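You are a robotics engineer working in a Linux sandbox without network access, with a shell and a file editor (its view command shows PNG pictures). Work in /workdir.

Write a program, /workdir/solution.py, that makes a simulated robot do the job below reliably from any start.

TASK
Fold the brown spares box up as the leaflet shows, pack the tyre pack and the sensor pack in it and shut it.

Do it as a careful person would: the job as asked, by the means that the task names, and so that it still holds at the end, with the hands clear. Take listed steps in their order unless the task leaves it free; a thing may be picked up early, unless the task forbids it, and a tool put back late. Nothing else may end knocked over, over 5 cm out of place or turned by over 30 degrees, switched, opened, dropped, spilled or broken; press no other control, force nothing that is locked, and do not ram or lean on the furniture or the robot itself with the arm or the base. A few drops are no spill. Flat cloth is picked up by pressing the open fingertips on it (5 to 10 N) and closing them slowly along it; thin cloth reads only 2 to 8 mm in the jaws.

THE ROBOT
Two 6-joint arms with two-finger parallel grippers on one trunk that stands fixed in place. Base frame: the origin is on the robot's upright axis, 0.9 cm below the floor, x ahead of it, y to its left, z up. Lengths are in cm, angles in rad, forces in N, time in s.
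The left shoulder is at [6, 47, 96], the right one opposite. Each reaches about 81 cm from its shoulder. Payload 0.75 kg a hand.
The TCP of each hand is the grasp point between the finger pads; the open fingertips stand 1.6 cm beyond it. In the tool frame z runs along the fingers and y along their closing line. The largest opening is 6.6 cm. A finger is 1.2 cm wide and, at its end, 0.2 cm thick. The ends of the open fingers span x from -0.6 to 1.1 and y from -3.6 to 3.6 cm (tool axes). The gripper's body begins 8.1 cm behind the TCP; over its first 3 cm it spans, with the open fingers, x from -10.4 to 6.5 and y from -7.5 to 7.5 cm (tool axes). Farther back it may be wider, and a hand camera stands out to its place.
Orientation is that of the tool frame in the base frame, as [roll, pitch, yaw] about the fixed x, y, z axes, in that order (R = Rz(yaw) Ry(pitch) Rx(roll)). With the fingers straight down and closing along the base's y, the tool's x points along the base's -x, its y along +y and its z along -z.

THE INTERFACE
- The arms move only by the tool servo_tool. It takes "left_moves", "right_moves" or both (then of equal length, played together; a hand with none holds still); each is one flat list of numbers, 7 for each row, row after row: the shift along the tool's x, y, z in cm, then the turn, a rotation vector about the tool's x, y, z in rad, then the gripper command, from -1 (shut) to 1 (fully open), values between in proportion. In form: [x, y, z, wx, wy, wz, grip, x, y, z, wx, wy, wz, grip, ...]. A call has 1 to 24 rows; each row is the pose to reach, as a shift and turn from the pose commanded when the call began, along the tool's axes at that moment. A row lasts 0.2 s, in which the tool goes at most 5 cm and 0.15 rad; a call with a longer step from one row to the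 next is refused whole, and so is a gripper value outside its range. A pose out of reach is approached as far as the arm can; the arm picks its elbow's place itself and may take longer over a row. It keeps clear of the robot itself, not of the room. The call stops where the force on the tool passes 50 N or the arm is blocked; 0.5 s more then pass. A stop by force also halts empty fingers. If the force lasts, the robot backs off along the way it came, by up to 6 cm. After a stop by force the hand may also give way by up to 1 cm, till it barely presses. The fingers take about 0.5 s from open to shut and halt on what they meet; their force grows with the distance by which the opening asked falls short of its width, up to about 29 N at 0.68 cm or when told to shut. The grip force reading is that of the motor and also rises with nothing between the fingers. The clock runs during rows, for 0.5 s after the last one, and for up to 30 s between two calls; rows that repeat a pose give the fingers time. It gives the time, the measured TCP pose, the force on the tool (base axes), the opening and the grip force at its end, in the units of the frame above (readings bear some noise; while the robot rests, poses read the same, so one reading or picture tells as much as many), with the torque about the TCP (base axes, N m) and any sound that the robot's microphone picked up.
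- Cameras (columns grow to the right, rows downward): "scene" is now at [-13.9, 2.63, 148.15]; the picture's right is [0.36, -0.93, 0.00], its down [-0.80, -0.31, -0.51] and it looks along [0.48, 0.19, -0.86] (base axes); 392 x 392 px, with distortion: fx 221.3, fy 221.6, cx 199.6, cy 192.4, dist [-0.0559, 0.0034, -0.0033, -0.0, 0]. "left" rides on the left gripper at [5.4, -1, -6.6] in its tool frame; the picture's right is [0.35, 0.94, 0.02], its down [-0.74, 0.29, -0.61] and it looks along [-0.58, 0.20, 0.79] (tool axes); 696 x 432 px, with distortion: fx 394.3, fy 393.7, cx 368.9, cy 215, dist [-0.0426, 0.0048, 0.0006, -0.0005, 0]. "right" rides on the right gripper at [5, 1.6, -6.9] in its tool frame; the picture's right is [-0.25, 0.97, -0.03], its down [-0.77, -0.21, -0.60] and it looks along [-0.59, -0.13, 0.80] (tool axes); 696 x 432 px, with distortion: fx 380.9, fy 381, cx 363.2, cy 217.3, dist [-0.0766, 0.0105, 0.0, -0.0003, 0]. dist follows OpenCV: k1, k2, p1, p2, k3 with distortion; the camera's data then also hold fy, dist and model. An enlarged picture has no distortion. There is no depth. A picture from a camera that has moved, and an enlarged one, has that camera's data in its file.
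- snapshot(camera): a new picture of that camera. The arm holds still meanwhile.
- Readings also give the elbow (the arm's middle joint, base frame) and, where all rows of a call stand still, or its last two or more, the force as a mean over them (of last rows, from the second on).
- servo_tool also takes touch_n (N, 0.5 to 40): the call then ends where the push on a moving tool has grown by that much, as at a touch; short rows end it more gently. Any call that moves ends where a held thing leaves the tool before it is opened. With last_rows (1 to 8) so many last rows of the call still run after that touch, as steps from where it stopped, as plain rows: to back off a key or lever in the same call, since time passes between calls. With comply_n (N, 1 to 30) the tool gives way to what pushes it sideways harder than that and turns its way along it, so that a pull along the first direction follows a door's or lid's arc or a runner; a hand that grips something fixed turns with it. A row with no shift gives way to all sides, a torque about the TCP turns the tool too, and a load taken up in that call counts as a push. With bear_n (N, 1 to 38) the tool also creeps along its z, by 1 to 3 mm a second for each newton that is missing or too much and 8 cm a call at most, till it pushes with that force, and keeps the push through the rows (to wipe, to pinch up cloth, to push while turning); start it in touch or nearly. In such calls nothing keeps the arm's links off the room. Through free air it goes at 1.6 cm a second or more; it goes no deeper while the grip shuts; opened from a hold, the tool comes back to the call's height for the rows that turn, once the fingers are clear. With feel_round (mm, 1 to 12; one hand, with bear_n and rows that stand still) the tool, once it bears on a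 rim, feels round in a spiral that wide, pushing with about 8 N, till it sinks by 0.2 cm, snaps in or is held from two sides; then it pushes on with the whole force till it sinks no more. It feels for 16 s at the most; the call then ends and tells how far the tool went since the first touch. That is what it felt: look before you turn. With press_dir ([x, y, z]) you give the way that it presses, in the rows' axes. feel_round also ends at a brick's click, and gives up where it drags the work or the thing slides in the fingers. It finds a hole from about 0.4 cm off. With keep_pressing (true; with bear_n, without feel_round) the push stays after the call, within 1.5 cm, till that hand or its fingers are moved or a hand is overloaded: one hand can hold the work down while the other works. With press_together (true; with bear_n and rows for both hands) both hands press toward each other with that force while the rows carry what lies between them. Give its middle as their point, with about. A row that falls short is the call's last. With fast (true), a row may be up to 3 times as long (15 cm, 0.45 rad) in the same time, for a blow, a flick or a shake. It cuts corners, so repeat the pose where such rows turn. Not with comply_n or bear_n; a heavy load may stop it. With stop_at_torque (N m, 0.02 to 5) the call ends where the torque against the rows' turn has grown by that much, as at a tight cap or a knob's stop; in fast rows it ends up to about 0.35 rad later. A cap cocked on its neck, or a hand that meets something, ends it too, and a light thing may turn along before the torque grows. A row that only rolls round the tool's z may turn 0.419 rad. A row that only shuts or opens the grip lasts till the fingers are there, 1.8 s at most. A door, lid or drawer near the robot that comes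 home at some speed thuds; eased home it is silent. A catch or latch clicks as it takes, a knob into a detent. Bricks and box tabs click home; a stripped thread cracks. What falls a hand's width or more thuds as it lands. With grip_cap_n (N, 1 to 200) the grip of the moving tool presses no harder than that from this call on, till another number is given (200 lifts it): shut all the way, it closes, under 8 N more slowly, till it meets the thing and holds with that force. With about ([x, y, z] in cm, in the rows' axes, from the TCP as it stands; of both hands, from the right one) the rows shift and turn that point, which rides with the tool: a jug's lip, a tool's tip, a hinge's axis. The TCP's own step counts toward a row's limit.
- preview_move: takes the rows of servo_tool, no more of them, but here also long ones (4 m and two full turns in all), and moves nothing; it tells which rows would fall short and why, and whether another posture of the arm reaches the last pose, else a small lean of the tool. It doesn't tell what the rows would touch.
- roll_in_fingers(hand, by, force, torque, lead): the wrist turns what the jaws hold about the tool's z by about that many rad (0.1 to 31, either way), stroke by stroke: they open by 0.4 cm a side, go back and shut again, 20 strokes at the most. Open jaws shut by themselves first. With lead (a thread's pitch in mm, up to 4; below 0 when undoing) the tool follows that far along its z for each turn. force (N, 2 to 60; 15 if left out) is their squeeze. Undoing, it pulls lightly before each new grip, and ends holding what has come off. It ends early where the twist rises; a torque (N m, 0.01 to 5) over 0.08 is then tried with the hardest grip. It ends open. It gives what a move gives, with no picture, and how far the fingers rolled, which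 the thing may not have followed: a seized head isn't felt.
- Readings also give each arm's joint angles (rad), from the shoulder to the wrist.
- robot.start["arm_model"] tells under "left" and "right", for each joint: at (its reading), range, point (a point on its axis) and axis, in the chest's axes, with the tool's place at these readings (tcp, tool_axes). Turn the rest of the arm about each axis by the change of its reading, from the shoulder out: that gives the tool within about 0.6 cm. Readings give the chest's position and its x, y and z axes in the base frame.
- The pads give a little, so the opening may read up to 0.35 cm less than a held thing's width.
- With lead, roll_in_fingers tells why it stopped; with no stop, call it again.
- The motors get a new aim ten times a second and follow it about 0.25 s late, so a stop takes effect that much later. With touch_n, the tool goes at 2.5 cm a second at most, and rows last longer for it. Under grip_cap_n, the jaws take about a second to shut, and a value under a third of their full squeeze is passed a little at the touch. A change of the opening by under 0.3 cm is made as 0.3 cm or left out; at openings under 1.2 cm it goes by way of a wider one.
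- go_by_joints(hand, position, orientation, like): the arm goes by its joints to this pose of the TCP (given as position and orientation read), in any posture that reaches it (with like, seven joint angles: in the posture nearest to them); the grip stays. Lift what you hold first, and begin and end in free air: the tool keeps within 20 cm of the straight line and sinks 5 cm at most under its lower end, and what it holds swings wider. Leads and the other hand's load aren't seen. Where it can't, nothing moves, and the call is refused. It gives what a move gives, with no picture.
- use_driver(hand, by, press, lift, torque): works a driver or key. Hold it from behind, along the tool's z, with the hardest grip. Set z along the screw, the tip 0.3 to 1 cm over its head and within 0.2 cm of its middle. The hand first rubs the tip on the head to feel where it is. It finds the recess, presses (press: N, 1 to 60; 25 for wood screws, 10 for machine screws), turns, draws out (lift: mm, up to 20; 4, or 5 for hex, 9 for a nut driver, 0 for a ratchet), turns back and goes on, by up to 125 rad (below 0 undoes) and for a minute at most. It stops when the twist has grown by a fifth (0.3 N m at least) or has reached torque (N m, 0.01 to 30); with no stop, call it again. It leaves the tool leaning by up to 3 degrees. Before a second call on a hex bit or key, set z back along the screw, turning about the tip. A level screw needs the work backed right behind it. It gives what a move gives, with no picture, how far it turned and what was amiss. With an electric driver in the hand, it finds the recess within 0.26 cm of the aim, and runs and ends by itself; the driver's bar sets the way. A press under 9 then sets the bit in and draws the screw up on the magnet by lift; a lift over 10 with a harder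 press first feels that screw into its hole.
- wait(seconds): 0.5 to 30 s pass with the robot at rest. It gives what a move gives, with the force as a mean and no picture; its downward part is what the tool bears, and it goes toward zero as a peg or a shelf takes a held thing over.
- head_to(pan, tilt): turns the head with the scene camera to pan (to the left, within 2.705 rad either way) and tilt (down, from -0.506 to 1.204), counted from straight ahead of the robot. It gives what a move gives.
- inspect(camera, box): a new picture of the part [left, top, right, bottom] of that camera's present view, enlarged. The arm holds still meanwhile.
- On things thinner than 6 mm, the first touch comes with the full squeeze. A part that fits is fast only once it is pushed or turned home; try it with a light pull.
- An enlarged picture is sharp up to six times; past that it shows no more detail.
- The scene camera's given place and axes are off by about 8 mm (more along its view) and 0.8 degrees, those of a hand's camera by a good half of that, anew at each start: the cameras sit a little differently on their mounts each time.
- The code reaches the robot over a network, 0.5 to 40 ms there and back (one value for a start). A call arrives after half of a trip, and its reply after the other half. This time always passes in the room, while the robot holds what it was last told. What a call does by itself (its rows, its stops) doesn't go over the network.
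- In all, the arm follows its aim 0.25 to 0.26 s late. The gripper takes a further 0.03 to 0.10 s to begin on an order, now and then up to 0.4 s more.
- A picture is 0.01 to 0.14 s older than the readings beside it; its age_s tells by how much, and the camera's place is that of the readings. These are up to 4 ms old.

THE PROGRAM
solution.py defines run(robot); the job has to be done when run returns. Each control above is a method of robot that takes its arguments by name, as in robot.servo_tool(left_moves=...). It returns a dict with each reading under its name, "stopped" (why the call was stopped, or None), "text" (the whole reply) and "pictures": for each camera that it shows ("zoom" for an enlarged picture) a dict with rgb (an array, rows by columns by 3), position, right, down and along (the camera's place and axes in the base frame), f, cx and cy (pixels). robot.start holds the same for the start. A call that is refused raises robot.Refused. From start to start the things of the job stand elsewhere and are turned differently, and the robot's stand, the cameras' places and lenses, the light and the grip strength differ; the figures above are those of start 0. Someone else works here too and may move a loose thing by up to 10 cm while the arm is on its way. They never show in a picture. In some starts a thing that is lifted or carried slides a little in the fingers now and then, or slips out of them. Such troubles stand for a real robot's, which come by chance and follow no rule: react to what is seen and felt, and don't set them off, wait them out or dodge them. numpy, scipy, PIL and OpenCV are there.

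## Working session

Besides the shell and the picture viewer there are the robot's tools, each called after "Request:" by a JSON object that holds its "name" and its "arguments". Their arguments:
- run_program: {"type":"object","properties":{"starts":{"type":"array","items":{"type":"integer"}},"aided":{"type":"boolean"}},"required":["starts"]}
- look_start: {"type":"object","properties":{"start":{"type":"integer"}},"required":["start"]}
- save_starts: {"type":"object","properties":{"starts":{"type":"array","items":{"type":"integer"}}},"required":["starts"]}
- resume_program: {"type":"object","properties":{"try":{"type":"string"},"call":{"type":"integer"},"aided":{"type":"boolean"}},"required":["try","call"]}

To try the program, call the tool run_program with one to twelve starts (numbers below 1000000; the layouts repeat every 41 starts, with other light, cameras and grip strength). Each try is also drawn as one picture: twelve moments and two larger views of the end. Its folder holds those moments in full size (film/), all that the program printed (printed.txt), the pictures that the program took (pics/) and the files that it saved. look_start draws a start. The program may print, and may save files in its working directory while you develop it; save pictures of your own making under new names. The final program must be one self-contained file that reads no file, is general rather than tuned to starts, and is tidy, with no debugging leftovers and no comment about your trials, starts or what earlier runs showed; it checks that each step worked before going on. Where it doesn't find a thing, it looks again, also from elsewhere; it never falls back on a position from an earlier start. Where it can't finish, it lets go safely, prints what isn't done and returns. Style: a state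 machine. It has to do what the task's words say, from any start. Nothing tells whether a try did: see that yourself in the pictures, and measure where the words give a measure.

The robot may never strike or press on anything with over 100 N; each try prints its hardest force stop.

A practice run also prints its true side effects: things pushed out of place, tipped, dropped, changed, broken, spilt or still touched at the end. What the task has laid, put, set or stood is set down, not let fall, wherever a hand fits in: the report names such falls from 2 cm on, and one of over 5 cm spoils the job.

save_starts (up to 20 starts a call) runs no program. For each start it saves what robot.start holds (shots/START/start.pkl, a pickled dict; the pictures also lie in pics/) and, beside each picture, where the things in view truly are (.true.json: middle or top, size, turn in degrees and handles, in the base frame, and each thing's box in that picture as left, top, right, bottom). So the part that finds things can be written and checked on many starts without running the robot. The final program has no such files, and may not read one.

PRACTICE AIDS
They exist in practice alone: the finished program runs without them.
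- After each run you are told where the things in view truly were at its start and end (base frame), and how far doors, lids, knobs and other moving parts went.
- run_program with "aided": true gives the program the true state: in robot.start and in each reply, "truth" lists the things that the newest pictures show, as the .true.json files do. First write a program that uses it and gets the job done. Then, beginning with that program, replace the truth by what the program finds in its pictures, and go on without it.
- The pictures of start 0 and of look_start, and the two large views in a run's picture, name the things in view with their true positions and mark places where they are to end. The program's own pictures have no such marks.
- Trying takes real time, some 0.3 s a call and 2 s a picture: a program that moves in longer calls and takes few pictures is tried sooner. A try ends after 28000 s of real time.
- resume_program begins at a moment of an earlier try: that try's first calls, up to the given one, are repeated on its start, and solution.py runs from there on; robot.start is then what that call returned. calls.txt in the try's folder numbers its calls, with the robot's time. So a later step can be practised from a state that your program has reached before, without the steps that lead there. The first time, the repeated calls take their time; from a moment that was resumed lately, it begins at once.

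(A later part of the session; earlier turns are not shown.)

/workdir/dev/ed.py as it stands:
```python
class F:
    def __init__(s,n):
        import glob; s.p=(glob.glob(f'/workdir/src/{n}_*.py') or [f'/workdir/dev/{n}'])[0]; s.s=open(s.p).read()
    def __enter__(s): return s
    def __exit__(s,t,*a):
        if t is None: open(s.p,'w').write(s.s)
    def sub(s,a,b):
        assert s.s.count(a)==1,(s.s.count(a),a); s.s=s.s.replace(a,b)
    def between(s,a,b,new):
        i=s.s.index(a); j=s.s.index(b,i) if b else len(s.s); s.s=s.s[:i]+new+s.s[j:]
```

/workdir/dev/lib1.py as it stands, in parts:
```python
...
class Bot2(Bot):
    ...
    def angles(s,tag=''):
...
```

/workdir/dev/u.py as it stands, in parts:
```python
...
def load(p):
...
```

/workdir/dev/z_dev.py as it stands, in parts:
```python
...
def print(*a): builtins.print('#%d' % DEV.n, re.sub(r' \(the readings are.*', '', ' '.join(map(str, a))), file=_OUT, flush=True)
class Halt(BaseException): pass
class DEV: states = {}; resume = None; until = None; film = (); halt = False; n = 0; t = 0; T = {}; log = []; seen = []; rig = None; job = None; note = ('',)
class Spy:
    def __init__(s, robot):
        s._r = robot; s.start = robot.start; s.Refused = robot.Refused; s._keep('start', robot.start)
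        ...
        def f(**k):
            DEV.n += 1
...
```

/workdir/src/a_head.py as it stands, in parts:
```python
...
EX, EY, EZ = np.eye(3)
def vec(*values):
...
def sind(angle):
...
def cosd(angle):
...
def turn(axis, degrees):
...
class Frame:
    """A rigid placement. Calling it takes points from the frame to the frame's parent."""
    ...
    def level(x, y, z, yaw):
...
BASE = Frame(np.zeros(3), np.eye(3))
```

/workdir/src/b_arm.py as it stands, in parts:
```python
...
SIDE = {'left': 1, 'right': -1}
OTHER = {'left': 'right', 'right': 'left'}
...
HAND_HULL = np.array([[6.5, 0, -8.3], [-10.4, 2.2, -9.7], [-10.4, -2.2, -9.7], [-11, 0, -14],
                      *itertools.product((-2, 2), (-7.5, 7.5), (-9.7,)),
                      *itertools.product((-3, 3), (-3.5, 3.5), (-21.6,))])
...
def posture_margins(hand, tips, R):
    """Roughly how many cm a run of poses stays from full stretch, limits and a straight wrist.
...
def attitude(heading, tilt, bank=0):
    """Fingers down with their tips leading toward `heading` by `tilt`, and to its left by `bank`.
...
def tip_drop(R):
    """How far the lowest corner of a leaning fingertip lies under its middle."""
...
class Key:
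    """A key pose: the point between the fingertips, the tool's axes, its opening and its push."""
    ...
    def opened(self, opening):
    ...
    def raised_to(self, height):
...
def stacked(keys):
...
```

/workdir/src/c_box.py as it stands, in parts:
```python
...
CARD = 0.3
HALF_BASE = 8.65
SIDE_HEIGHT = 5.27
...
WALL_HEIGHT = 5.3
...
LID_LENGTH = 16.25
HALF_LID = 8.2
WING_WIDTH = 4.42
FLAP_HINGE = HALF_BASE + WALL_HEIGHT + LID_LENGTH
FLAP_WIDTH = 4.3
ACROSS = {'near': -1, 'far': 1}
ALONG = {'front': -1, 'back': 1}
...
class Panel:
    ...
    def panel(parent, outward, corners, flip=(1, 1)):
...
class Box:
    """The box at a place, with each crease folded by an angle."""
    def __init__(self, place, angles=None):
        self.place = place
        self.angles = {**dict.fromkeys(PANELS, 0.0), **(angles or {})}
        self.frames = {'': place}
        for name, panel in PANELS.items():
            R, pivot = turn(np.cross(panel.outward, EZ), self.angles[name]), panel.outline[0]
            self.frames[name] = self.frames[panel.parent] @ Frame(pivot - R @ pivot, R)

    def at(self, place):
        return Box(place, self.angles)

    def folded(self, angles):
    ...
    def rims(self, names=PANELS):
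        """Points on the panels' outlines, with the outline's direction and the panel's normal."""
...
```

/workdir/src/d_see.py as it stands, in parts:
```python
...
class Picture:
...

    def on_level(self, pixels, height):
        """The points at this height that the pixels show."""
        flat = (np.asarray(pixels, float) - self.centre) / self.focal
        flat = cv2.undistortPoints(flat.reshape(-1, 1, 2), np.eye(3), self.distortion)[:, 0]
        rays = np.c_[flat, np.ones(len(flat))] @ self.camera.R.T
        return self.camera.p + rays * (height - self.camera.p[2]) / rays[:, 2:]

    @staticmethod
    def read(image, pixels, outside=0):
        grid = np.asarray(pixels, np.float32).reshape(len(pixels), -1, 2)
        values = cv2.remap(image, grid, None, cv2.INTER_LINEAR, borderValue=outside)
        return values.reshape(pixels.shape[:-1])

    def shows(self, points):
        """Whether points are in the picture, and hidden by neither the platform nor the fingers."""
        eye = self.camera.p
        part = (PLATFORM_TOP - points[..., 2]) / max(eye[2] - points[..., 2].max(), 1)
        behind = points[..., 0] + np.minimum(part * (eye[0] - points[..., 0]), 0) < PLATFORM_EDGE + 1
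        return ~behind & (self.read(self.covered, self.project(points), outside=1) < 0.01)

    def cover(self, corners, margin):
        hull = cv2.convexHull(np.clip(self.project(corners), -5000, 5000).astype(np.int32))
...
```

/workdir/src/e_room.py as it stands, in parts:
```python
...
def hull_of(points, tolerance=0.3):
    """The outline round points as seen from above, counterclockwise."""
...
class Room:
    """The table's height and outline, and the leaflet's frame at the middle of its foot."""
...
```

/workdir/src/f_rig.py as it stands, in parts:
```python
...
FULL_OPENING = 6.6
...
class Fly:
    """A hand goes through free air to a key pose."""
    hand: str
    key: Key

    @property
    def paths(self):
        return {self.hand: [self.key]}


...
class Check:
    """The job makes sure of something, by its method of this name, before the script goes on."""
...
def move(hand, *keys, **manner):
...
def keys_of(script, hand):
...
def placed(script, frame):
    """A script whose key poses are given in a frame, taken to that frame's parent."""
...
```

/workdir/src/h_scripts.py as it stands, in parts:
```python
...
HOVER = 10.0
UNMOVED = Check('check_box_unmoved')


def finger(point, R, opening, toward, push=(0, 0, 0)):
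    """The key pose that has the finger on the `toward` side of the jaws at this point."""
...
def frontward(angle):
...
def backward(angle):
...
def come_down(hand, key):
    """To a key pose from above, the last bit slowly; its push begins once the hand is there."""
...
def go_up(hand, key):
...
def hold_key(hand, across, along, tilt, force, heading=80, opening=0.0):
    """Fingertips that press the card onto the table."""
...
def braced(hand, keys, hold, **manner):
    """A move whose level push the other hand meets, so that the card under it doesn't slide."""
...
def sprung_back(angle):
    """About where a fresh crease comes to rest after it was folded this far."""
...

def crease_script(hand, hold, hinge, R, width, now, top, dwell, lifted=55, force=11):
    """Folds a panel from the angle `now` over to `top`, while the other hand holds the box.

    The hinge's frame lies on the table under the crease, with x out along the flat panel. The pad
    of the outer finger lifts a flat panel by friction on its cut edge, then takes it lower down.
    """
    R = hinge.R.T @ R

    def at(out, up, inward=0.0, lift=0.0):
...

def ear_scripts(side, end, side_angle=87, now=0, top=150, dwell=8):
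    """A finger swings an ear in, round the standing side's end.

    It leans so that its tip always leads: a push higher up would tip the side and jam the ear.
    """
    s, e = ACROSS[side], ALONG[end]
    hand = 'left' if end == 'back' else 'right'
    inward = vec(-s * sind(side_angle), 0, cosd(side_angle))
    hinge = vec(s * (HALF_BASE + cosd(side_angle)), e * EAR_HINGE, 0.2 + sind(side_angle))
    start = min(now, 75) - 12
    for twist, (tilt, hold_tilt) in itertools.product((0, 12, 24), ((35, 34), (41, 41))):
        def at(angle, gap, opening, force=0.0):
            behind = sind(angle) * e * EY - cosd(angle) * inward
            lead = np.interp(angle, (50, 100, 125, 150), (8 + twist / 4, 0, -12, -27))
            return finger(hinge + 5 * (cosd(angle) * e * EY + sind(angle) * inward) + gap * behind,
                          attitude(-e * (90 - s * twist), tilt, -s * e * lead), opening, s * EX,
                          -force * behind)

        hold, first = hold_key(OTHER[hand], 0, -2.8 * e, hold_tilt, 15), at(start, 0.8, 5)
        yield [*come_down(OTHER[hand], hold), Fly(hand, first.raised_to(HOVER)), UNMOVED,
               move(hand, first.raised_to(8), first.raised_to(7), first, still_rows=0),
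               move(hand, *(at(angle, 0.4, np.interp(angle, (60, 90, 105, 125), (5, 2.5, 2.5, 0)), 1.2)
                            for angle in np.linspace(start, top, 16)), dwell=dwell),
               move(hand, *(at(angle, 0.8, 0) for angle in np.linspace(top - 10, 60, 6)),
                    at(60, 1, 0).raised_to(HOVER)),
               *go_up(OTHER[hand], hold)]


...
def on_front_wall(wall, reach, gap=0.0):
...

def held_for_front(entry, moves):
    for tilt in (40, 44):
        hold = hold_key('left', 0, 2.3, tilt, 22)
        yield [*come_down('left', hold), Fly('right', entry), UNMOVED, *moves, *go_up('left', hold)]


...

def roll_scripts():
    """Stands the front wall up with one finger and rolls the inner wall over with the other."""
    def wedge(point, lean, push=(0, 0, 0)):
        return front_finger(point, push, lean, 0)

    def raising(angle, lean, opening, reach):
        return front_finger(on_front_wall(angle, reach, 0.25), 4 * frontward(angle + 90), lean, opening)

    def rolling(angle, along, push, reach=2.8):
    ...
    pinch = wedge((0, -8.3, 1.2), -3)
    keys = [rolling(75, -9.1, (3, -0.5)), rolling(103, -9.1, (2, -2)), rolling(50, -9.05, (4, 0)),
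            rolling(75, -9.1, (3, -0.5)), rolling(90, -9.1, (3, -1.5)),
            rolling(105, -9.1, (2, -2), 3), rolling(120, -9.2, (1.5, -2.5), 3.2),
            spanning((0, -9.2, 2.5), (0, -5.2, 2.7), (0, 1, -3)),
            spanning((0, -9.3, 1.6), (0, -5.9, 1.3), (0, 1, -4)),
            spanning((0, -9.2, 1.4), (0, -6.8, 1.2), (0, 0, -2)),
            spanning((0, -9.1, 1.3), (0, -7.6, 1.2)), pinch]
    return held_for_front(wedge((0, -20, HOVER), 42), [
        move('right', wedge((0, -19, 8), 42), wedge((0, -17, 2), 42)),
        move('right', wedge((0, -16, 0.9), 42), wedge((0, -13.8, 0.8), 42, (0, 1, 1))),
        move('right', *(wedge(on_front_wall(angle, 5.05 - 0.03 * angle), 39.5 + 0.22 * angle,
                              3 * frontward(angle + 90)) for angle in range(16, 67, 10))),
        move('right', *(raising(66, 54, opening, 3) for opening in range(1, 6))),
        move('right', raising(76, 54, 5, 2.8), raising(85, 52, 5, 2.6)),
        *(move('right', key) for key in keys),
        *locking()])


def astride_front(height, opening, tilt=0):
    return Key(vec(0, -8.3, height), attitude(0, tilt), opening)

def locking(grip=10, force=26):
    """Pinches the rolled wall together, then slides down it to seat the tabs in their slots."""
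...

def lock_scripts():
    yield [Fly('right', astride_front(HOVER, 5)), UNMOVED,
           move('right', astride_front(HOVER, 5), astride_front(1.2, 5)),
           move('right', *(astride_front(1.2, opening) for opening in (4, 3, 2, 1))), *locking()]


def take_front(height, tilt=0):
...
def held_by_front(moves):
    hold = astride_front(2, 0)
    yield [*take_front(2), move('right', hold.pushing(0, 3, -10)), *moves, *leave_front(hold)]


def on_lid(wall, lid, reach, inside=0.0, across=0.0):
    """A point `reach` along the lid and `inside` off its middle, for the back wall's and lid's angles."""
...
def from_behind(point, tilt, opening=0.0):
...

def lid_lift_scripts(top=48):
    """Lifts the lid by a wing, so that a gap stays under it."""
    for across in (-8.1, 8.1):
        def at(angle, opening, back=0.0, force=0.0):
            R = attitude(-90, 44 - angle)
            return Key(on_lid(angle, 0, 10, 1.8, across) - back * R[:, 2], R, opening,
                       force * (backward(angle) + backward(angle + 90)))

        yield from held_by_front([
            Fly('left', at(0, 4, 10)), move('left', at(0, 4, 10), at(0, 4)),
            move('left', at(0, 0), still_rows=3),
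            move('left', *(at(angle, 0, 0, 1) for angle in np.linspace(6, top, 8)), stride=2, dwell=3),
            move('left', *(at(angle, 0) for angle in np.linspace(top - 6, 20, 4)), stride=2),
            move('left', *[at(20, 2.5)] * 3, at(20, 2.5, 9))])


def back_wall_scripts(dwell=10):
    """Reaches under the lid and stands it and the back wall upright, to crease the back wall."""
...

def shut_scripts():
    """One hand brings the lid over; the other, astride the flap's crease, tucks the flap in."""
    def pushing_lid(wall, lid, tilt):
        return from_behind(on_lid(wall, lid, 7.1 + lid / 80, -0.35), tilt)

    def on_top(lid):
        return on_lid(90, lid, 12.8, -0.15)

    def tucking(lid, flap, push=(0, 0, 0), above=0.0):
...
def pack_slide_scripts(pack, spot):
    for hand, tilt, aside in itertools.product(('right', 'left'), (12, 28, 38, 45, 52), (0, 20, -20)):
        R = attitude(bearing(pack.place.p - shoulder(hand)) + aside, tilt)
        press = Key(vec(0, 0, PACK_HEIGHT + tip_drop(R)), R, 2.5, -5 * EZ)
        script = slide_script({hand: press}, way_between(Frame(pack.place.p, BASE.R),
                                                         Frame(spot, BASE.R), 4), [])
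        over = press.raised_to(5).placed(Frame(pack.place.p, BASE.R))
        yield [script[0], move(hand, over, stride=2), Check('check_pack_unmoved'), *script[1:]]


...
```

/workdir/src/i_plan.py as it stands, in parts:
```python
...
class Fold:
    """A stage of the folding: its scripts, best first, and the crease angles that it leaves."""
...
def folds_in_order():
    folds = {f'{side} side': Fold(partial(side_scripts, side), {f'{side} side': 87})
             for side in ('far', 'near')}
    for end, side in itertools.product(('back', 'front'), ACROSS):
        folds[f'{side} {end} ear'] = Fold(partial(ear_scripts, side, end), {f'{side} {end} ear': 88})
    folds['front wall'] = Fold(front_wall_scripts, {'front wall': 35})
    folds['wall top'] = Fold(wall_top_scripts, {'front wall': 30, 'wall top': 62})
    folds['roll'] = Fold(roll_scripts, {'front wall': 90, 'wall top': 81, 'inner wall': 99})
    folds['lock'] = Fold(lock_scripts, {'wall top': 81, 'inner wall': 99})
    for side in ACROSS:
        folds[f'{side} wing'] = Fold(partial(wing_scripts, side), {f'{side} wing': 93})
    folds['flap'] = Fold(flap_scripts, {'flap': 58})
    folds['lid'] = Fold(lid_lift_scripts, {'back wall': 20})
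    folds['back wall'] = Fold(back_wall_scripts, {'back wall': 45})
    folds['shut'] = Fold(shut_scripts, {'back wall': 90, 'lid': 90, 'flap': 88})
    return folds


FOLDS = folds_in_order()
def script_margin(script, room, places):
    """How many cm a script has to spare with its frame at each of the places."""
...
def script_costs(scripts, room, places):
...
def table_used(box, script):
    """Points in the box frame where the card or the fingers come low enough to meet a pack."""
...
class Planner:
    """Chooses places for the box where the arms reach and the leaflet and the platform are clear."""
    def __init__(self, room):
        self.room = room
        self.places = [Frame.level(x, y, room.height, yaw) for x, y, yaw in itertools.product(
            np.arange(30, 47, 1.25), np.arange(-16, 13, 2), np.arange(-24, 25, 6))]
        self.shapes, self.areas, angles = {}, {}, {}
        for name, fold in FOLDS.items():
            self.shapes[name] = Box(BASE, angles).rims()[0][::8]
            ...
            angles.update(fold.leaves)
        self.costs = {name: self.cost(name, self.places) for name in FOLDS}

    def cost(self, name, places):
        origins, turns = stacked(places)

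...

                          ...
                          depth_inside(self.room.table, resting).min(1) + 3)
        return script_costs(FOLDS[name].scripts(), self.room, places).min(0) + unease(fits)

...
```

```bash
cd /workdir && cat dev/p1.py; grep -h "FW=" runs/06[234]*/out.txt | grep ">" | head; cp -r src /tmp/src_before_twist; python3 - <<'E'
import sys; sys.path.insert(0,'dev')
from ed import F
with F('a') as f:
    f.sub('''    @property
    def yaw(self):''','''    @staticmethod
    def hinged(pivot, axis, angle):
        R = turn(axis, angle)
        return Frame(pivot - R @ pivot, R)

    @property
    def yaw(self):''')
with F('c') as f:
    f.sub('FLAP_HINGE = HALF_BASE + WALL_HEIGHT + LID_LENGTH','LID_HINGE = HALF_BASE + WALL_HEIGHT\nFLAP_HINGE = LID_HINGE + LID_LENGTH')
    f.between("            R, pivot = turn(np.cross(panel.outward","\n    def at(self",'''            self.frames[name] = self.frames[panel.parent] @ Frame.hinged(
                panel.outline[0], np.cross(panel.outward, EZ), self.angles[name])
''')
with F('h') as f:
    f.between('def crease_script(','def ear_scripts(','''def lid_scripts(angles, top=50, dwell=4, first_lift=28, force=7):
    """Raises the lid by the flap's edge, where the long lever lets a finger's friction suffice.

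    With the lid raised, the jaws can get round every other panel.
    """
    length = LID_LENGTH + FLAP_WIDTH

    def at(point, lean, push=(0, 0, 0)):
        return finger(vec(0, LID_HINGE, 0) + point, attitude(0, 0, -lean), FULL_OPENING, EY, push)

    def beyond(gap, height, lean=9, push=(0, 0, 0)):
        return at((0, length + gap, height), lean, push)

    def on_edge(angle):
        return at((length - 0.015 * angle) * backward(angle) + 0.05 * EZ, 9 - 0.8 * angle,
                  -force * backward(angle))

    def under_edge(angle):
        below = min(1.4, length * sind(angle) - 0.3)
        return at(length * backward(angle) - below * vec(0, 0.36, 1), 20, (0, -1.5, 0.5))

    now = angles['lid']
    if now < 4.5:
        now, down = sprung_back(first_lift), (0, 0, -7)
        start = beyond(0.6, HOVER)
        approach = [move('left', beyond(0.6, 1), stride=2, still_rows=0),
                    move('left', beyond(0.5, 0.05), beyond(0.5, 0.05, push=down), stride=0.3)]
        lift = [*(beyond(0, 0.05, push=(0, -part * force, -6)) for part in (0.4, 0.8, 1.2, 1.2)),
                *map(on_edge, np.linspace(0, first_lift, 15)), beyond(1, 10, 0), beyond(1, 3, 20)]
    else:
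        start, approach, lift = beyond(1.5, HOVER + 3, 20), [], [beyond(1.5, HOVER, 20)]
    for tilt in (30, 40):
        hold = hold_key('right', 0, 11.3, tilt, 20, 90)
        yield [*come_down('right', hold), Fly('left', start), UNMOVED, *approach,
               braced('left', lift, hold, stride=1),
               move('left', beyond(1, max(length * sind(now) - 2, 0.4), 20),
                    *map(under_edge, np.linspace(now - 2, top, 12)), dwell=dwell),
               move('left', *map(under_edge, np.linspace(top, sprung_back(top), 4)),
                    beyond(2, 6, 20), beyond(2, HOVER + 3), stride=2),
               *go_up('right', hold)]


def about_lid_crease(angle):
    return Frame.hinged(vec(0, LID_HINGE, CARD / 2), EX, angle)


def see_saw(angles):
    """How far the rest of the box tips up, against its weight, when the raised lid is pressed flat."""
    return max(angles['lid'] - 5, 0)


def press_lid(hand, hold, lid):
    """The steps that press the raised lid flat, and those that let it up again."""
    arc = [replace(hold.opened(hold.opening), p=about_lid_crease(angle)(hold.p))
           for angle in np.linspace(lid + 12, 0, 7)]
    return ([Fly(hand, arc[0].raised_to(HOVER + 2)), UNMOVED, move(hand, *arc, hold)],
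            [move(hand, *arc[::-1], arc[0].raised_to(HOVER + 2))])


def twist_moves(hand, s, hinge, along, now, raised, slope, roll, slant, top=70):
    """Breaks a crease that runs along v: the jaws take the panel's end by its faces and turn it.

    The panel stands off the table by the angle `now` about the lid's crease, and is first taken
    up to `raised`. The fingers point down by `slope`, and in toward the crease by `slant`.
    """
    e = SIDE[hand]

    def at(lift, fold, opening, back=0.0):
        R = turn(EX, e * (slope - lift)) @ attitude(-e * (90 + s * slant), 90) @ turn(EZ, s * e * roll)
        key = Key(vec(s * (hinge + 2.5), along + e * back, CARD / 2), R, opening).placed(
            about_lid_crease(e * lift) @ Frame.hinged(vec(s * hinge, 0, CARD / 2), -s * EY, fold))
        return key.raised_to(max(key.p[2], 0.6 + 0.45 * opening))

    rest = sprung_back(top)
    return [Fly(hand, at(now, 0, 0, 6).raised_to(HOVER + 4)),
            move(hand, at(now, 0, 5, 6), at(now, 0, 5, 5), at(now, 0, 5), at(raised, 0, 3)),
            move(hand, at(raised, 0, 1.3), at(raised, 0, 0), still_rows=3),
            move(hand, *(at(raised, fold, 0) for fold in np.linspace(0, top, 6)), dwell=2),
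            move(hand, at(raised, (top + rest) / 2, 0), at(raised, rest, 0), at(raised, rest, 3),
                 at(now, rest, 3), at(now, rest, 3, 6), at(now, rest, 3, 6).raised_to(HOVER + 4), swing=7)]


def crease_moves(hand, hold, s, hinge, along, twist, tilt, width, now, top, dwell):
    """Folds a raised panel over a crease that runs along v, with the pad of the outer finger."""
    h = SIDE[hand]
    R = attitude(-h * (90 - s * twist), tilt, -s * h * (5 + twist / 4))

    def at(out, up, inward=0.0, lift=0.0):
        return finger((s * (hinge + out), along, up + tip_drop(R)), R, FULL_OPENING, s * EX,
                      (-s * inward, 0, lift))

    def on_face(angle, push):
        out, up = vec(cosd(angle), sind(angle)) * (width if angle < 90 else width - 1.35)
        up = max(0.25 + up - 0.15 * cosd(angle) - 1.35 * (angle < 90), 0.3)
        return at(out + 0.15 * sind(angle), up, push * sind(max(angle, 90)), push * cosd(max(angle, 60)))

    def beside(angle):
        return at(width * cosd(angle) + 2.2, max(width * sind(angle) - 1.35, 0.4))

    rest = sprung_back(top)
    return [Fly(hand, beside(now).raised_to(HOVER + 3)),
            move(hand, beside(now).raised_to(HOVER), beside(now)),
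            braced(hand, (on_face(angle, 3.5 + 3 * (angle > 130)) for angle in np.linspace(now - 3, top, 20)),
                   hold, dwell=dwell),
            move(hand, *(on_face(angle, 2) for angle in np.linspace(top, rest, 5)),
                 beside(rest), beside(rest).raised_to(HOVER))]


def side_twist_scripts(side, angles):
    down, up = press_lid('left', hold_key('left', 0, 20, 15, 18, 90, 5), angles['lid'])
    for roll, slant in TWIST_GRIPS:
        yield [*down, *twist_moves('right', ACROSS[side], HALF_BASE, -11.5, see_saw(angles), 22, 30,
                                   roll, slant), *up]


def side_scripts(side, angles, top=152, dwell=12):
    s = ACROSS[side]
    for twist, tilt, hand in itertools.product((0, 12, 24), (33, 42), ('right', 'left')):
        hold = hold_key(OTHER[hand], -4 * s, -1.5 * SIDE[hand], 32, 21, 90)
        yield [*come_down(OTHER[hand], hold), UNMOVED,
               *crease_moves(hand, hold, s, HALF_BASE, 2.5 * SIDE[hand], twist, tilt, SIDE_HEIGHT,
                             angles[f'{side} side'], top, dwell),
               *go_up(OTHER[hand], hold)]


def wing_twist_scripts(side, angles):
    for roll, slant in TWIST_GRIPS:
        yield held_by_front(twist_moves('left', ACROSS[side], HALF_LID, 26, angles['lid'], 28, 36,
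                                        roll, slant))


def wing_scripts(side, angles, top=158, dwell=8):
    s = ACROSS[side]
    for twist, (tilt, hold_tilt) in itertools.product((0, 12, 24), ((32, 31), (24, 40))):
        hold = hold_key('right', -4 * s, 17, hold_tilt, 22)
        down, up = press_lid('right', hold, angles['lid'])
        yield [*down, *crease_moves('left', hold, s, HALF_LID, 22, twist, tilt, WING_WIDTH,
                                    angles[f'{side} wing'], top, dwell), *up]


def flap_scripts(angles, top=112, dwell=0.5):
    """Clamps the flap by its faces and turns it over."""
    def clamping(lid, fold, opening=0.0, back=0.0):
        return Key(on_lid(0, lid, LID_LENGTH) + (1.6 + back) * backward(lid + fold),
                   attitude(0, 0, max(lid + fold, 36) - 90), opening)

    lid, now, rest = angles['lid'], angles['flap'], sprung_back(top)
    yield held_by_front([
        Fly('left', clamping(lid, now, 0, 6).raised_to(HOVER + 7)),
        move('left', clamping(lid, now, 4, 6), clamping(lid, now, 4, 5), clamping(lid, now, 4)),
        move('left', clamping(22, now + 14, 1.3), clamping(22, now + 14), still_rows=3),
        move('left', *(clamping(22, fold) for fold in np.linspace(now + 14, top, 8)), dwell=dwell),
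        move('left', clamping(22, (top + rest) / 2), clamping(22, rest), *[clamping(22, rest, 3)] * 3,
             clamping(22, rest, 3, 7))])


''')
    f.sub("UNMOVED = Check('check_box_unmoved')","UNMOVED = Check('check_box_unmoved')\nTWIST_GRIPS = ((90, 0), (90, -12), (-90, 24))")
    f.sub("def ear_scripts(side, end, side_angle=87, now=0, top=150, dwell=8):","def ear_scripts(side, end, angles, top=150, dwell=8):")
    f.sub("""    s, e = ACROSS[side], ALONG[end]
    hand =""","""    s, e, side_angle = ACROSS[side], ALONG[end], angles[f'{side} side']
    hand =""")
    f.sub("start = min(now, 75) - 12","start = min(angles[f'{side} {end} ear'], 75) - 12")
    f.between('def held_for_front(','def roll_scripts(','''def front_scripts(angles, wall_top=72, top=118):
    """Clamps the inner wall and the wall top in the jaws, and breaks the two creases below them."""
    def clamping(tip, wall, fold, opening=0.0, back=0.0):
        return Key(on_front_wall(wall, WALL_HEIGHT) + (0.2 + back) * frontward(wall + fold),
                   attitude(0, 0, 90 - max(wall + fold, 30 - tip)), opening).placed(about_lid_crease(-tip))

    down, up = press_lid('left', hold_key('left', 0, 20, 20, 20, 90, 5), angles['lid'])
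    tip, wall, fold = see_saw(angles), angles['front wall'], angles['wall top'] + angles['inner wall']
    outside = clamping(tip, wall, fold, 5, 9)
    yield [*down, Fly('right', outside.raised_to(outside.p[2] + 5)),
           move('right', outside, clamping(tip, wall, fold, 5, 3), clamping(18, wall, fold, 3.5)),
           move('right', *(clamping(18, wall + 4, fold + 8, opening) for opening in (1.3, 0)), still_rows=3),
           move('right', *(clamping(*station) for station in
                           np.linspace((16, wall + 10, fold + 25), (6, wall_top, 52), 10)), dwell=4),
           move('right', *(clamping(*station) for station in
                           np.linspace((6, wall_top, 52), (6, 12, top), 8)), dwell=4),
           move('right', clamping(8, 20, 90), clamping(10, 28, 62), *[clamping(10, 28, 62, 3)] * 3,
                clamping(10, 28, 62, 3, 9)),
           *up]


''')
    f.sub("def roll_scripts():","def roll_scripts(angles):")
    f.sub("""    return held_for_front(wedge((0, -20, HOVER), 42), [
""","""    moves = [
        Fly('right', wedge((0, -20, HOVER), 42)), UNMOVED,
""")
    f.sub("""        *locking()])
""","""        *locking()]
    for tilt in (40, 44):
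        hold = hold_key('left', 0, 2.3, tilt, 22)
        yield [*come_down('left', hold), *moves, *go_up('left', hold)]
""")
    f.sub("def lock_scripts():","def lock_scripts(angles):")
    f.sub("    yield [*take_front(2), move","    return [*take_front(2), move")
    f.between('def lid_lift_scripts(','def shut_scripts(','''def back_wall_scripts(angles, dwell=10):
    """Reaches under the lid and stands the back wall upright, to crease it."""
    def under(wall, reach, tilt, bend=0):
        return from_behind(on_lid(wall, lid + bend, reach, -0.4), tilt)

    lid = angles['lid']
    way_up = [under(wall, reach, tilt) for wall, reach, tilt in (
        (0, 12, 54), (8, 10, 64), (18, 8, 75), (30, 7, 85), (44, 6, 88), (56, 6, 88), (66, 6, 85),
        (76, 6, 80), (86, 6, 80), (94, 6, 80))]
    yield held_by_front([
        Fly('left', from_behind((0, 40, 17), 40)),
        move('left', from_behind((0, 37, 8), 42), from_behind((0, 33, 1.2), 46),
             from_behind((0, 28, 1.2), 46), stride=2.5),
        move('left', *way_up, under(90, 6, 80, 16), stride=2, swing=7, dwell=dwell),
        move('left', under(90, 6, 84), under(76, 6, 84), under(62, 6, 88), under(44, 6, 88),
             from_behind((0, 23, 8.5), 85), from_behind((0, 31, 12), 70),
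             from_behind((0, 33, 20), 45), stride=2, swing=7)])


''')
    f.sub("def shut_scripts():","def shut_scripts(angles):")
    f.sub("""        return from_behind(on_lid(wall, lid, 7.1 + lid / 80, -0.35), tilt)""","""        return from_behind(on_lid(wall, max(lid, min(angles['lid'], 40)), 7.1 + lid / 80, -0.35), tilt)""")
    f.sub("R, 2.5, -5 * EZ)","R, 2.5, -10 * EZ)")
with F('i') as f:
    f.between("    folds = {f'{side} side'","    folds['back wall']","""    folds = {'lid': Fold(lid_scripts, {'lid': 23})}
    for side in ('far', 'near'):
        folds[f'{side} side twist'] = Fold(partial(side_twist_scripts, side), {f'{side} side': 32})
    for side in ('far', 'near'):
        folds[f'{side} side'] = Fold(partial(side_scripts, side), {f'{side} side': 87})
    for end, side in itertools.product(('back', 'front'), ACROSS):
        folds[f'{side} {end} ear'] = Fold(partial(ear_scripts, side, end), {f'{side} {end} ear': 88})
    folds['front'] = Fold(front_scripts, {'front wall': 25, 'wall top': 62, 'lid': 18})
    folds['roll'] = Fold(roll_scripts, {'front wall': 90, 'wall top': 81, 'inner wall': 99})
    folds['lock'] = Fold(lock_scripts, {'wall top': 81, 'inner wall': 99})
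    for side in ACROSS:
        folds[f'{side} wing twist'] = Fold(partial(wing_twist_scripts, side), {f'{side} wing': 32})
    for side in ACROSS:
        folds[f'{side} wing'] = Fold(partial(wing_scripts, side), {f'{side} wing': 93})
    folds['flap'] = Fold(flap_scripts, {'flap': 58})
""")
    f.between("        self.shapes, self.areas, angles","        self.costs = ","""        self.shapes, self.areas, self.scripts, box = {}, {}, {}, Box(BASE)
        for name, fold in FOLDS.items():
            self.shapes[name], self.scripts[name] = box.rims()[0][::8], list(fold.scripts(box.angles))
            self.areas[name] = hull_of(table_used(box, self.scripts[name][0]))
            box = box.folded(fold.leaves)
""")
    f.sub("script_costs(FOLDS[name].scripts(), self.room","script_costs(self.scripts[name], self.room")
E
cat > dev/p2.py <<'E'
from L import *
R=pickle.load(open('/workdir/dev/rooms.pkl','rb'))
def room(i): r=R[i]; return Room(r[0],r[1],Frame(*r[2]) if isinstance(r[2],tuple) else Frame(r[2],r[3]))
if __name__=='__main__':
    rm=room(1); pl=Planner(rm); places=[Frame.level(x,y,rm.height,w) for x,y,w in ((40,-4,-6),(38,-4,0),(36,-4,0),(40,-8,0),(40,0,6))]
    for n,S in pl.scripts.items():
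        if len(sys.argv)>1 and not re.search(sys.argv[1],n): continue
        for sc in S[:3]:
            low=min((k.p+HAND_HULL@k.R.T)[:,2].min() for h in SIDE for k in keys_of(sc,h))
            P=placed(sc,places[0]); print(n,'low %.1f'%low,script_margin(sc,rm,places).round(1),[posture_margins(h,*stacked(keys_of(P,h))).round(1) for h in SIDE if keys_of(P,h)])
E
cd dev && python3 p2.py 'twist|lid|flap|front$|back wall'
```

```text
import sys; sys.path.insert(0,'/workdir/dev')
from L import *
R=pickle.load(open('/workdir/dev/rooms.pkl','rb'))
for i in map(int,sys.argv[1:]):
    bp,by,table,lp,ly,pk=R[i]
    if i==18: lp,ly=(72.2,-.4,74),-6
    if i==14: lp,ly=(53,18,74),-15
    room=Room(bp[2],table,Frame.level(*lp,ly)); t0=time.time(); pl=Planner(room); box=Box(Frame.level(*bp,by)); names=list(FOLDS)
    packs=[Pack(tplace(t),vec(*t['size'][:2])) for t in pk.values()]; o=[]
    for k,n in enumerate(names):
        p=pl.place_for(names[k:],box,packs)
        if p is not box.place: o.append('[%s: %.0f %.0f %.0f]'%(n,*p.p[:2],p.yaw)); box=box.at(p)
        sc=list(FOLDS[n].scripts()); c=script_costs(sc,room,[p])[:,0]; m=script_margin(sc[c.argmin()],room,[p])[0]
        if c.argmin()>3 or m<1.5 or pl.cost(n,[p])[0]>3: o.append('%s:%d/%.1f/%.0f'%(''.join(w[0] for w in n.split()),c.argmin(),m,pl.cost(n,[p])[0]))
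        box=box.folded(FOLDS[n].leaves)
    print(i,bp[:2],by,'%.0fs'%(time.time()-t0),*o,flush=True)
#208 FW=13 > clear s[ 40. -24.]
#253 FW=8 IW=71 at 38.4 -1.5 -3 > front wall
#243 FW=10 > front wall
#214 nS=84 FW=26 WT=17 > shift 36 -2 -6
#311 nS=88 fS=88 nF=90 fF=90 FW=90 WT=70 IW=109 > lockTraceback (most recent call last):
  File "/workdir/dev/p2.py", line 5, in <module>
    rm=room(1); pl=Planner(rm); places=[Frame.level(x,y,rm.height,w) for x,y,w in ((40,-4,-6),(38,-4,0),(36,-4,0),(40,-8,0),(40,0,6))]
                   ~~~~~~~^^^^
  File "/workdir/src/i_plan.py", line 82, in __init__
    self.places = [Frame.level(x, y, room.height, yaw) for x, y, yaw in itertools.product(
                   ~~~~~~~~~~~^^^^^^^^^^^^^^^^^^^^^^^^
  File "/workdir/src/a_head.py", line 80, in level
    return Frame(vec(x, y, z), turn(EZ, yaw))
                 ~~~^^^^^^^^^
  File "/workdir/src/a_head.py", line 34, in vec
    return np.array(values, float)
           ~~~~~~~~^^^^^^^^^^^^^^^
ValueError: setting an array element with a sequence. The requested array has an inhomogeneous shape after 1 dimensions. The detected shape was (3,) + inhomogeneous part.
```

```bash
cd /workdir; wc -l src/*; cat src/a_head* src/c_box*
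```

```text
  118 src/a_head.py
  170 src/b_arm.py
  158 src/c_box.py
  188 src/d_see.py
  131 src/e_room.py
  255 src/f_rig.py
   97 src/g_calib.py
  498 src/h_scripts.py
  148 src/i_plan.py
  307 src/j_job.py
 2070 total
"""Folds a roll-end card box from its flat blank, packs two packs in it and shuts it.

Lengths are in cm and forces in N. Joint angles are in radians, all other angles in degrees.
The box frame has its origin on the table under the middle of the box's base: u runs from
the near side to the far side, v from the front wall to the lid, and z up.
"""
import itertools
import re
from collections import Counter
from contextlib import suppress
from dataclasses import dataclass, field, replace
from functools import partial

import cv2
import numpy as np
from scipy.optimize import least_squares
from scipy.spatial.transform import Rotation


class Trouble(Exception):
    """A step did not go as planned; the job looks again and goes on from what it sees."""


class GiveUp(Exception):
    """The job cannot be finished."""


# ---------------------------------------------------------------- geometry

EX, EY, EZ = np.eye(3)


def vec(*values):
    return np.array(values, float)


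def sind(angle):
    return np.sin(np.radians(angle))


def cosd(angle):
    return np.cos(np.radians(angle))


def norm(vectors):
    return np.linalg.norm(vectors, axis=-1)


def bearing(vector):
    return np.degrees(np.arctan2(vector[1], vector[0]))


def rotation(rotvec):
    return Rotation.from_rotvec(rotvec).as_matrix()


def rotvec(matrix):
    return Rotation.from_matrix(matrix).as_rotvec()


def about(axis, radians):
    """Rotation matrices about one unit axis, for an angle or an array of angles."""
    skew = np.cross(np.eye(3), axis)
    radians = np.asarray(radians, float)[..., None, None]
    return np.eye(3) + np.sin(radians) * skew + (1 - np.cos(radians)) * (skew @ skew)


def turn(axis, degrees):
    return about(axis, np.radians(degrees))


@dataclass(frozen=True)
class Frame:
    """A rigid placement. Calling it takes points from the frame to the frame's parent."""
    p: np.ndarray
    R: np.ndarray

    @staticmethod
    def level(x, y, z, yaw):
        return Frame(vec(x, y, z), turn(EZ, yaw))

    @staticmethod
    def hinged(pivot, axis, angle):
        R = turn(axis, angle)
        return Frame(pivot - R @ pivot, R)

    @property
    def yaw(self):
        return bearing(self.R[:, 0])

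    def __call__(self, points):
        return np.asarray(points, float) @ self.R.T + self.p

    def __matmul__(self, other):
        return Frame(self(other.p), self.R @ other.R)

    def local(self, points):
        return (np.asarray(points, float) - self.p) @ self.R

    def inverse(self):
        return Frame(-self.p @ self.R, self.R.T)

    def nudged(self, change):
        """Shifted by change[:3] and turned by change[3:], both in its own axes."""
        return self @ Frame(change[:3], rotation(np.radians(change[3:])))

    def change_to(self, other):
        return np.r_[self.local(other.p), np.degrees(rotvec(self.R.T @ other.R))]

    def distance(self, other, lever=20):
        """How far a point at `lever` from the origin lies apart in the two frames, at most."""
        change = self.change_to(other)
        return norm(change[:3]) + lever * np.radians(norm(change[3:]))


BASE = Frame(np.zeros(3), np.eye(3))


# ---------------------------------------------------------------- the box

CARD = 0.3
HALF_BASE = 8.65
SIDE_HEIGHT = 5.27
EAR_HINGE = 8.3
WALL_HEIGHT = 5.3
WALL_TOP = 0.68
INNER_WALL = 5.02
LID_LENGTH = 16.25
HALF_LID = 8.2
WING_WIDTH = 4.42
LID_HINGE = HALF_BASE + WALL_HEIGHT
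FLAP_HINGE = LID_HINGE + LID_LENGTH
FLAP_WIDTH = 4.3
ACROSS = {'near': -1, 'far': 1}
ALONG = {'front': -1, 'back': 1}


@dataclass(frozen=True)
class Panel:
    """A panel as it lies in the flat blank. Its outline begins and ends on its crease."""
    parent: str
    outward: np.ndarray
    outline: np.ndarray

    def rim(self, spacing=0.35):
        """Points along the outline in the middle of the card, and the outline's direction."""
        points, directions = [], []
        for a, b in zip(self.outline[:-1], self.outline[1:]):
            length = norm(b - a)
            for reach in np.arange(0.3, length - 0.25, spacing):
                points.append(a + (b - a) * reach / length)
                directions.append((b - a) / length)
        return np.array(points), np.array(directions)


def cut_blank():
    def panel(parent, outward, corners, flip=(1, 1)):
        return Panel(parent, outward, np.c_[np.array(corners) * flip, [CARD / 2] * len(corners)])

    def mirrored(*half):
        return [*half, *((-u, v) for u, v in reversed(half))]

    panels = {
        'base': panel('', EY, mirrored((8.65, -8.65), (8.65, 8.65))),
        'front wall': panel('base', -EY, mirrored((8.77, -8.65), (8.77, -13.97))),
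        'wall top': panel('front wall', -EY, mirrored((8.35, -13.97), (8.35, -14.65))),
        'inner wall': panel('wall top', -EY, mirrored(
            (8.35, -14.65), (8.08, -19.67), (6.5, -19.67), (6.3, -19.97), (3.2, -19.97),
            (3, -19.67))),
        'back wall': panel('base', EY, mirrored((8.62, 8.65), (8.62, 13.95))),
        'lid': panel('back wall', EY, mirrored((8.2, 13.95), (8.2, 30.2))),
        'flap': panel('lid', EY, mirrored((7.67, 30.2), (6.5, 34.5))),
    }
    for side, s in ACROSS.items():
        panels[f'{side} side'] = panel(
            'base', s * EX, [(8.65, -8.3), (13.92, -8.3), (13.92, 8.3), (8.65, 8.3)], (s, 1))
        panels[f'{side} wing'] = panel(
            'lid', s * EX, [(8.2, 29.4), (12.62, 27.7), (12.62, 19.45), (11.1, 16.5),
                            (10, 15.35), (9.15, 14.75), (8.2, 14.55)], (s, 1))
        for end, e in ALONG.items():
            panels[f'{side} {end} ear'] = panel(
                f'{side} side', e * EY,
                [(8.97, 8.3), (8.97, 14.25), (12.75, 14.25), (13.73, 12.35), (13.73, 8.3)], (s, e))
    return panels


PANELS = cut_blank()
RIMS = {name: panel.rim() for name, panel in PANELS.items()}
CHART_CELLS, CHART_CORNER = 25, vec(-15, -21)


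def chart_blank():
    """A raster of the flat blank that holds each panel's number, counted from 1."""
    chart = np.zeros((57 * CHART_CELLS, 30 * CHART_CELLS), np.uint8)
    for number, panel in enumerate(PANELS.values(), 1):
        corners = np.round((panel.outline[:, :2] - CHART_CORNER) * CHART_CELLS)
        cv2.fillPoly(chart, [corners.astype(np.int32)], number)
    return chart


def charted(points):
    """The number of the panel that lies at these points of the flat blank, or 0."""
    cells = (points[..., :2] - CHART_CORNER) * CHART_CELLS
    cells = np.clip(cells + 0.5, 0, np.array(CHART.shape[::-1]) - 1).astype(int)
    return CHART[cells[..., 1], cells[..., 0]]


def top_edges():
    """Points on the flat blank's upper cut edges, and their directions with the card to the left."""
    points, directions = (np.concatenate(part) for part in zip(*RIMS.values()))
    left, right = (charted(points + way * np.cross(EZ, directions)) > 0 for way in (0.15, -0.15))
    parts = [(points[left != right], np.where(left[:, None], directions, -directions)[left != right])]
    for a, b in ((2.93, 6.55), (-6.55, -2.93)):
        slot = np.c_[[(a, -7.72), (b, -7.72), (b, -8.16), (a, -8.16)], [CARD / 2] * 4]
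        parts.append(Panel('', EY, slot).rim())
    points, directions = (np.concatenate(part) for part in zip(*parts))
    return points + CARD / 2 * EZ, directions


CHART = chart_blank()
TOP_EDGES = top_edges()


def carried_by(name):
    """A panel and all that turn with it."""
    return [name] + [carried for child, panel in PANELS.items() if panel.parent == name
                     for carried in carried_by(child)]


class Box:
    """The box at a place, with each crease folded by an angle."""

    def __init__(self, place, angles=None):
        self.place = place
        self.angles = {**dict.fromkeys(PANELS, 0.0), **(angles or {})}
        self.frames = {'': place}
        for name, panel in PANELS.items():
            self.frames[name] = self.frames[panel.parent] @ Frame.hinged(
                panel.outline[0], np.cross(panel.outward, EZ), self.angles[name])

    def at(self, place):
        return Box(place, self.angles)

    def folded(self, angles):
        return Box(self.place, {**self.angles, **angles})

    def rims(self, names=PANELS):
        """Points on the panels' outlines, with the outline's direction and the panel's normal."""
        parts = [(self.frames[name](RIMS[name][0]), RIMS[name][1] @ self.frames[name].R.T,
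                  np.tile(self.frames[name].R[:, 2], (len(RIMS[name][0]), 1))) for name in names]
        return [np.concatenate(part) for part in zip(*parts)]

    def depth(self, eye, targets):
        """Where the rays from the eye meet card, in parts of the way to the targets, or inf."""
        nearest = np.full(targets.shape[:-1], np.inf)
        for number, name in enumerate(PANELS, 1):
            start = self.frames[name].local(eye)
            rays = self.frames[name].local(targets) - start
            for face in (0, CARD):
                part = (face - start[2]) / (rays[..., 2] + 1e-9)
                met = (charted(start + part[..., None] * rays) == number) & (part > 0)
                nearest = np.where(met, np.minimum(part, nearest), nearest)
        return nearest

    def silhouette(self, eye, names=PANELS):
        """Points of these panels on the box's outline as the eye sees it, and the way out."""
        points, directions, normals = self.rims(names)
        across = np.cross(directions, points - eye)
        across /= norm(across)[:, None]
        free = [np.isinf(self.depth(eye, points + way * vec(0.25, 0.5, 0.8)[:, None, None] * across))
                .all(0) for way in (1, -1)]
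        out = np.where(free[0][:, None], across, -across)
        points = points + CARD / 2 * normals * np.sign((normals * out).sum(1))[:, None]
        return points[free[0] != free[1]], out[free[0] != free[1]]
```

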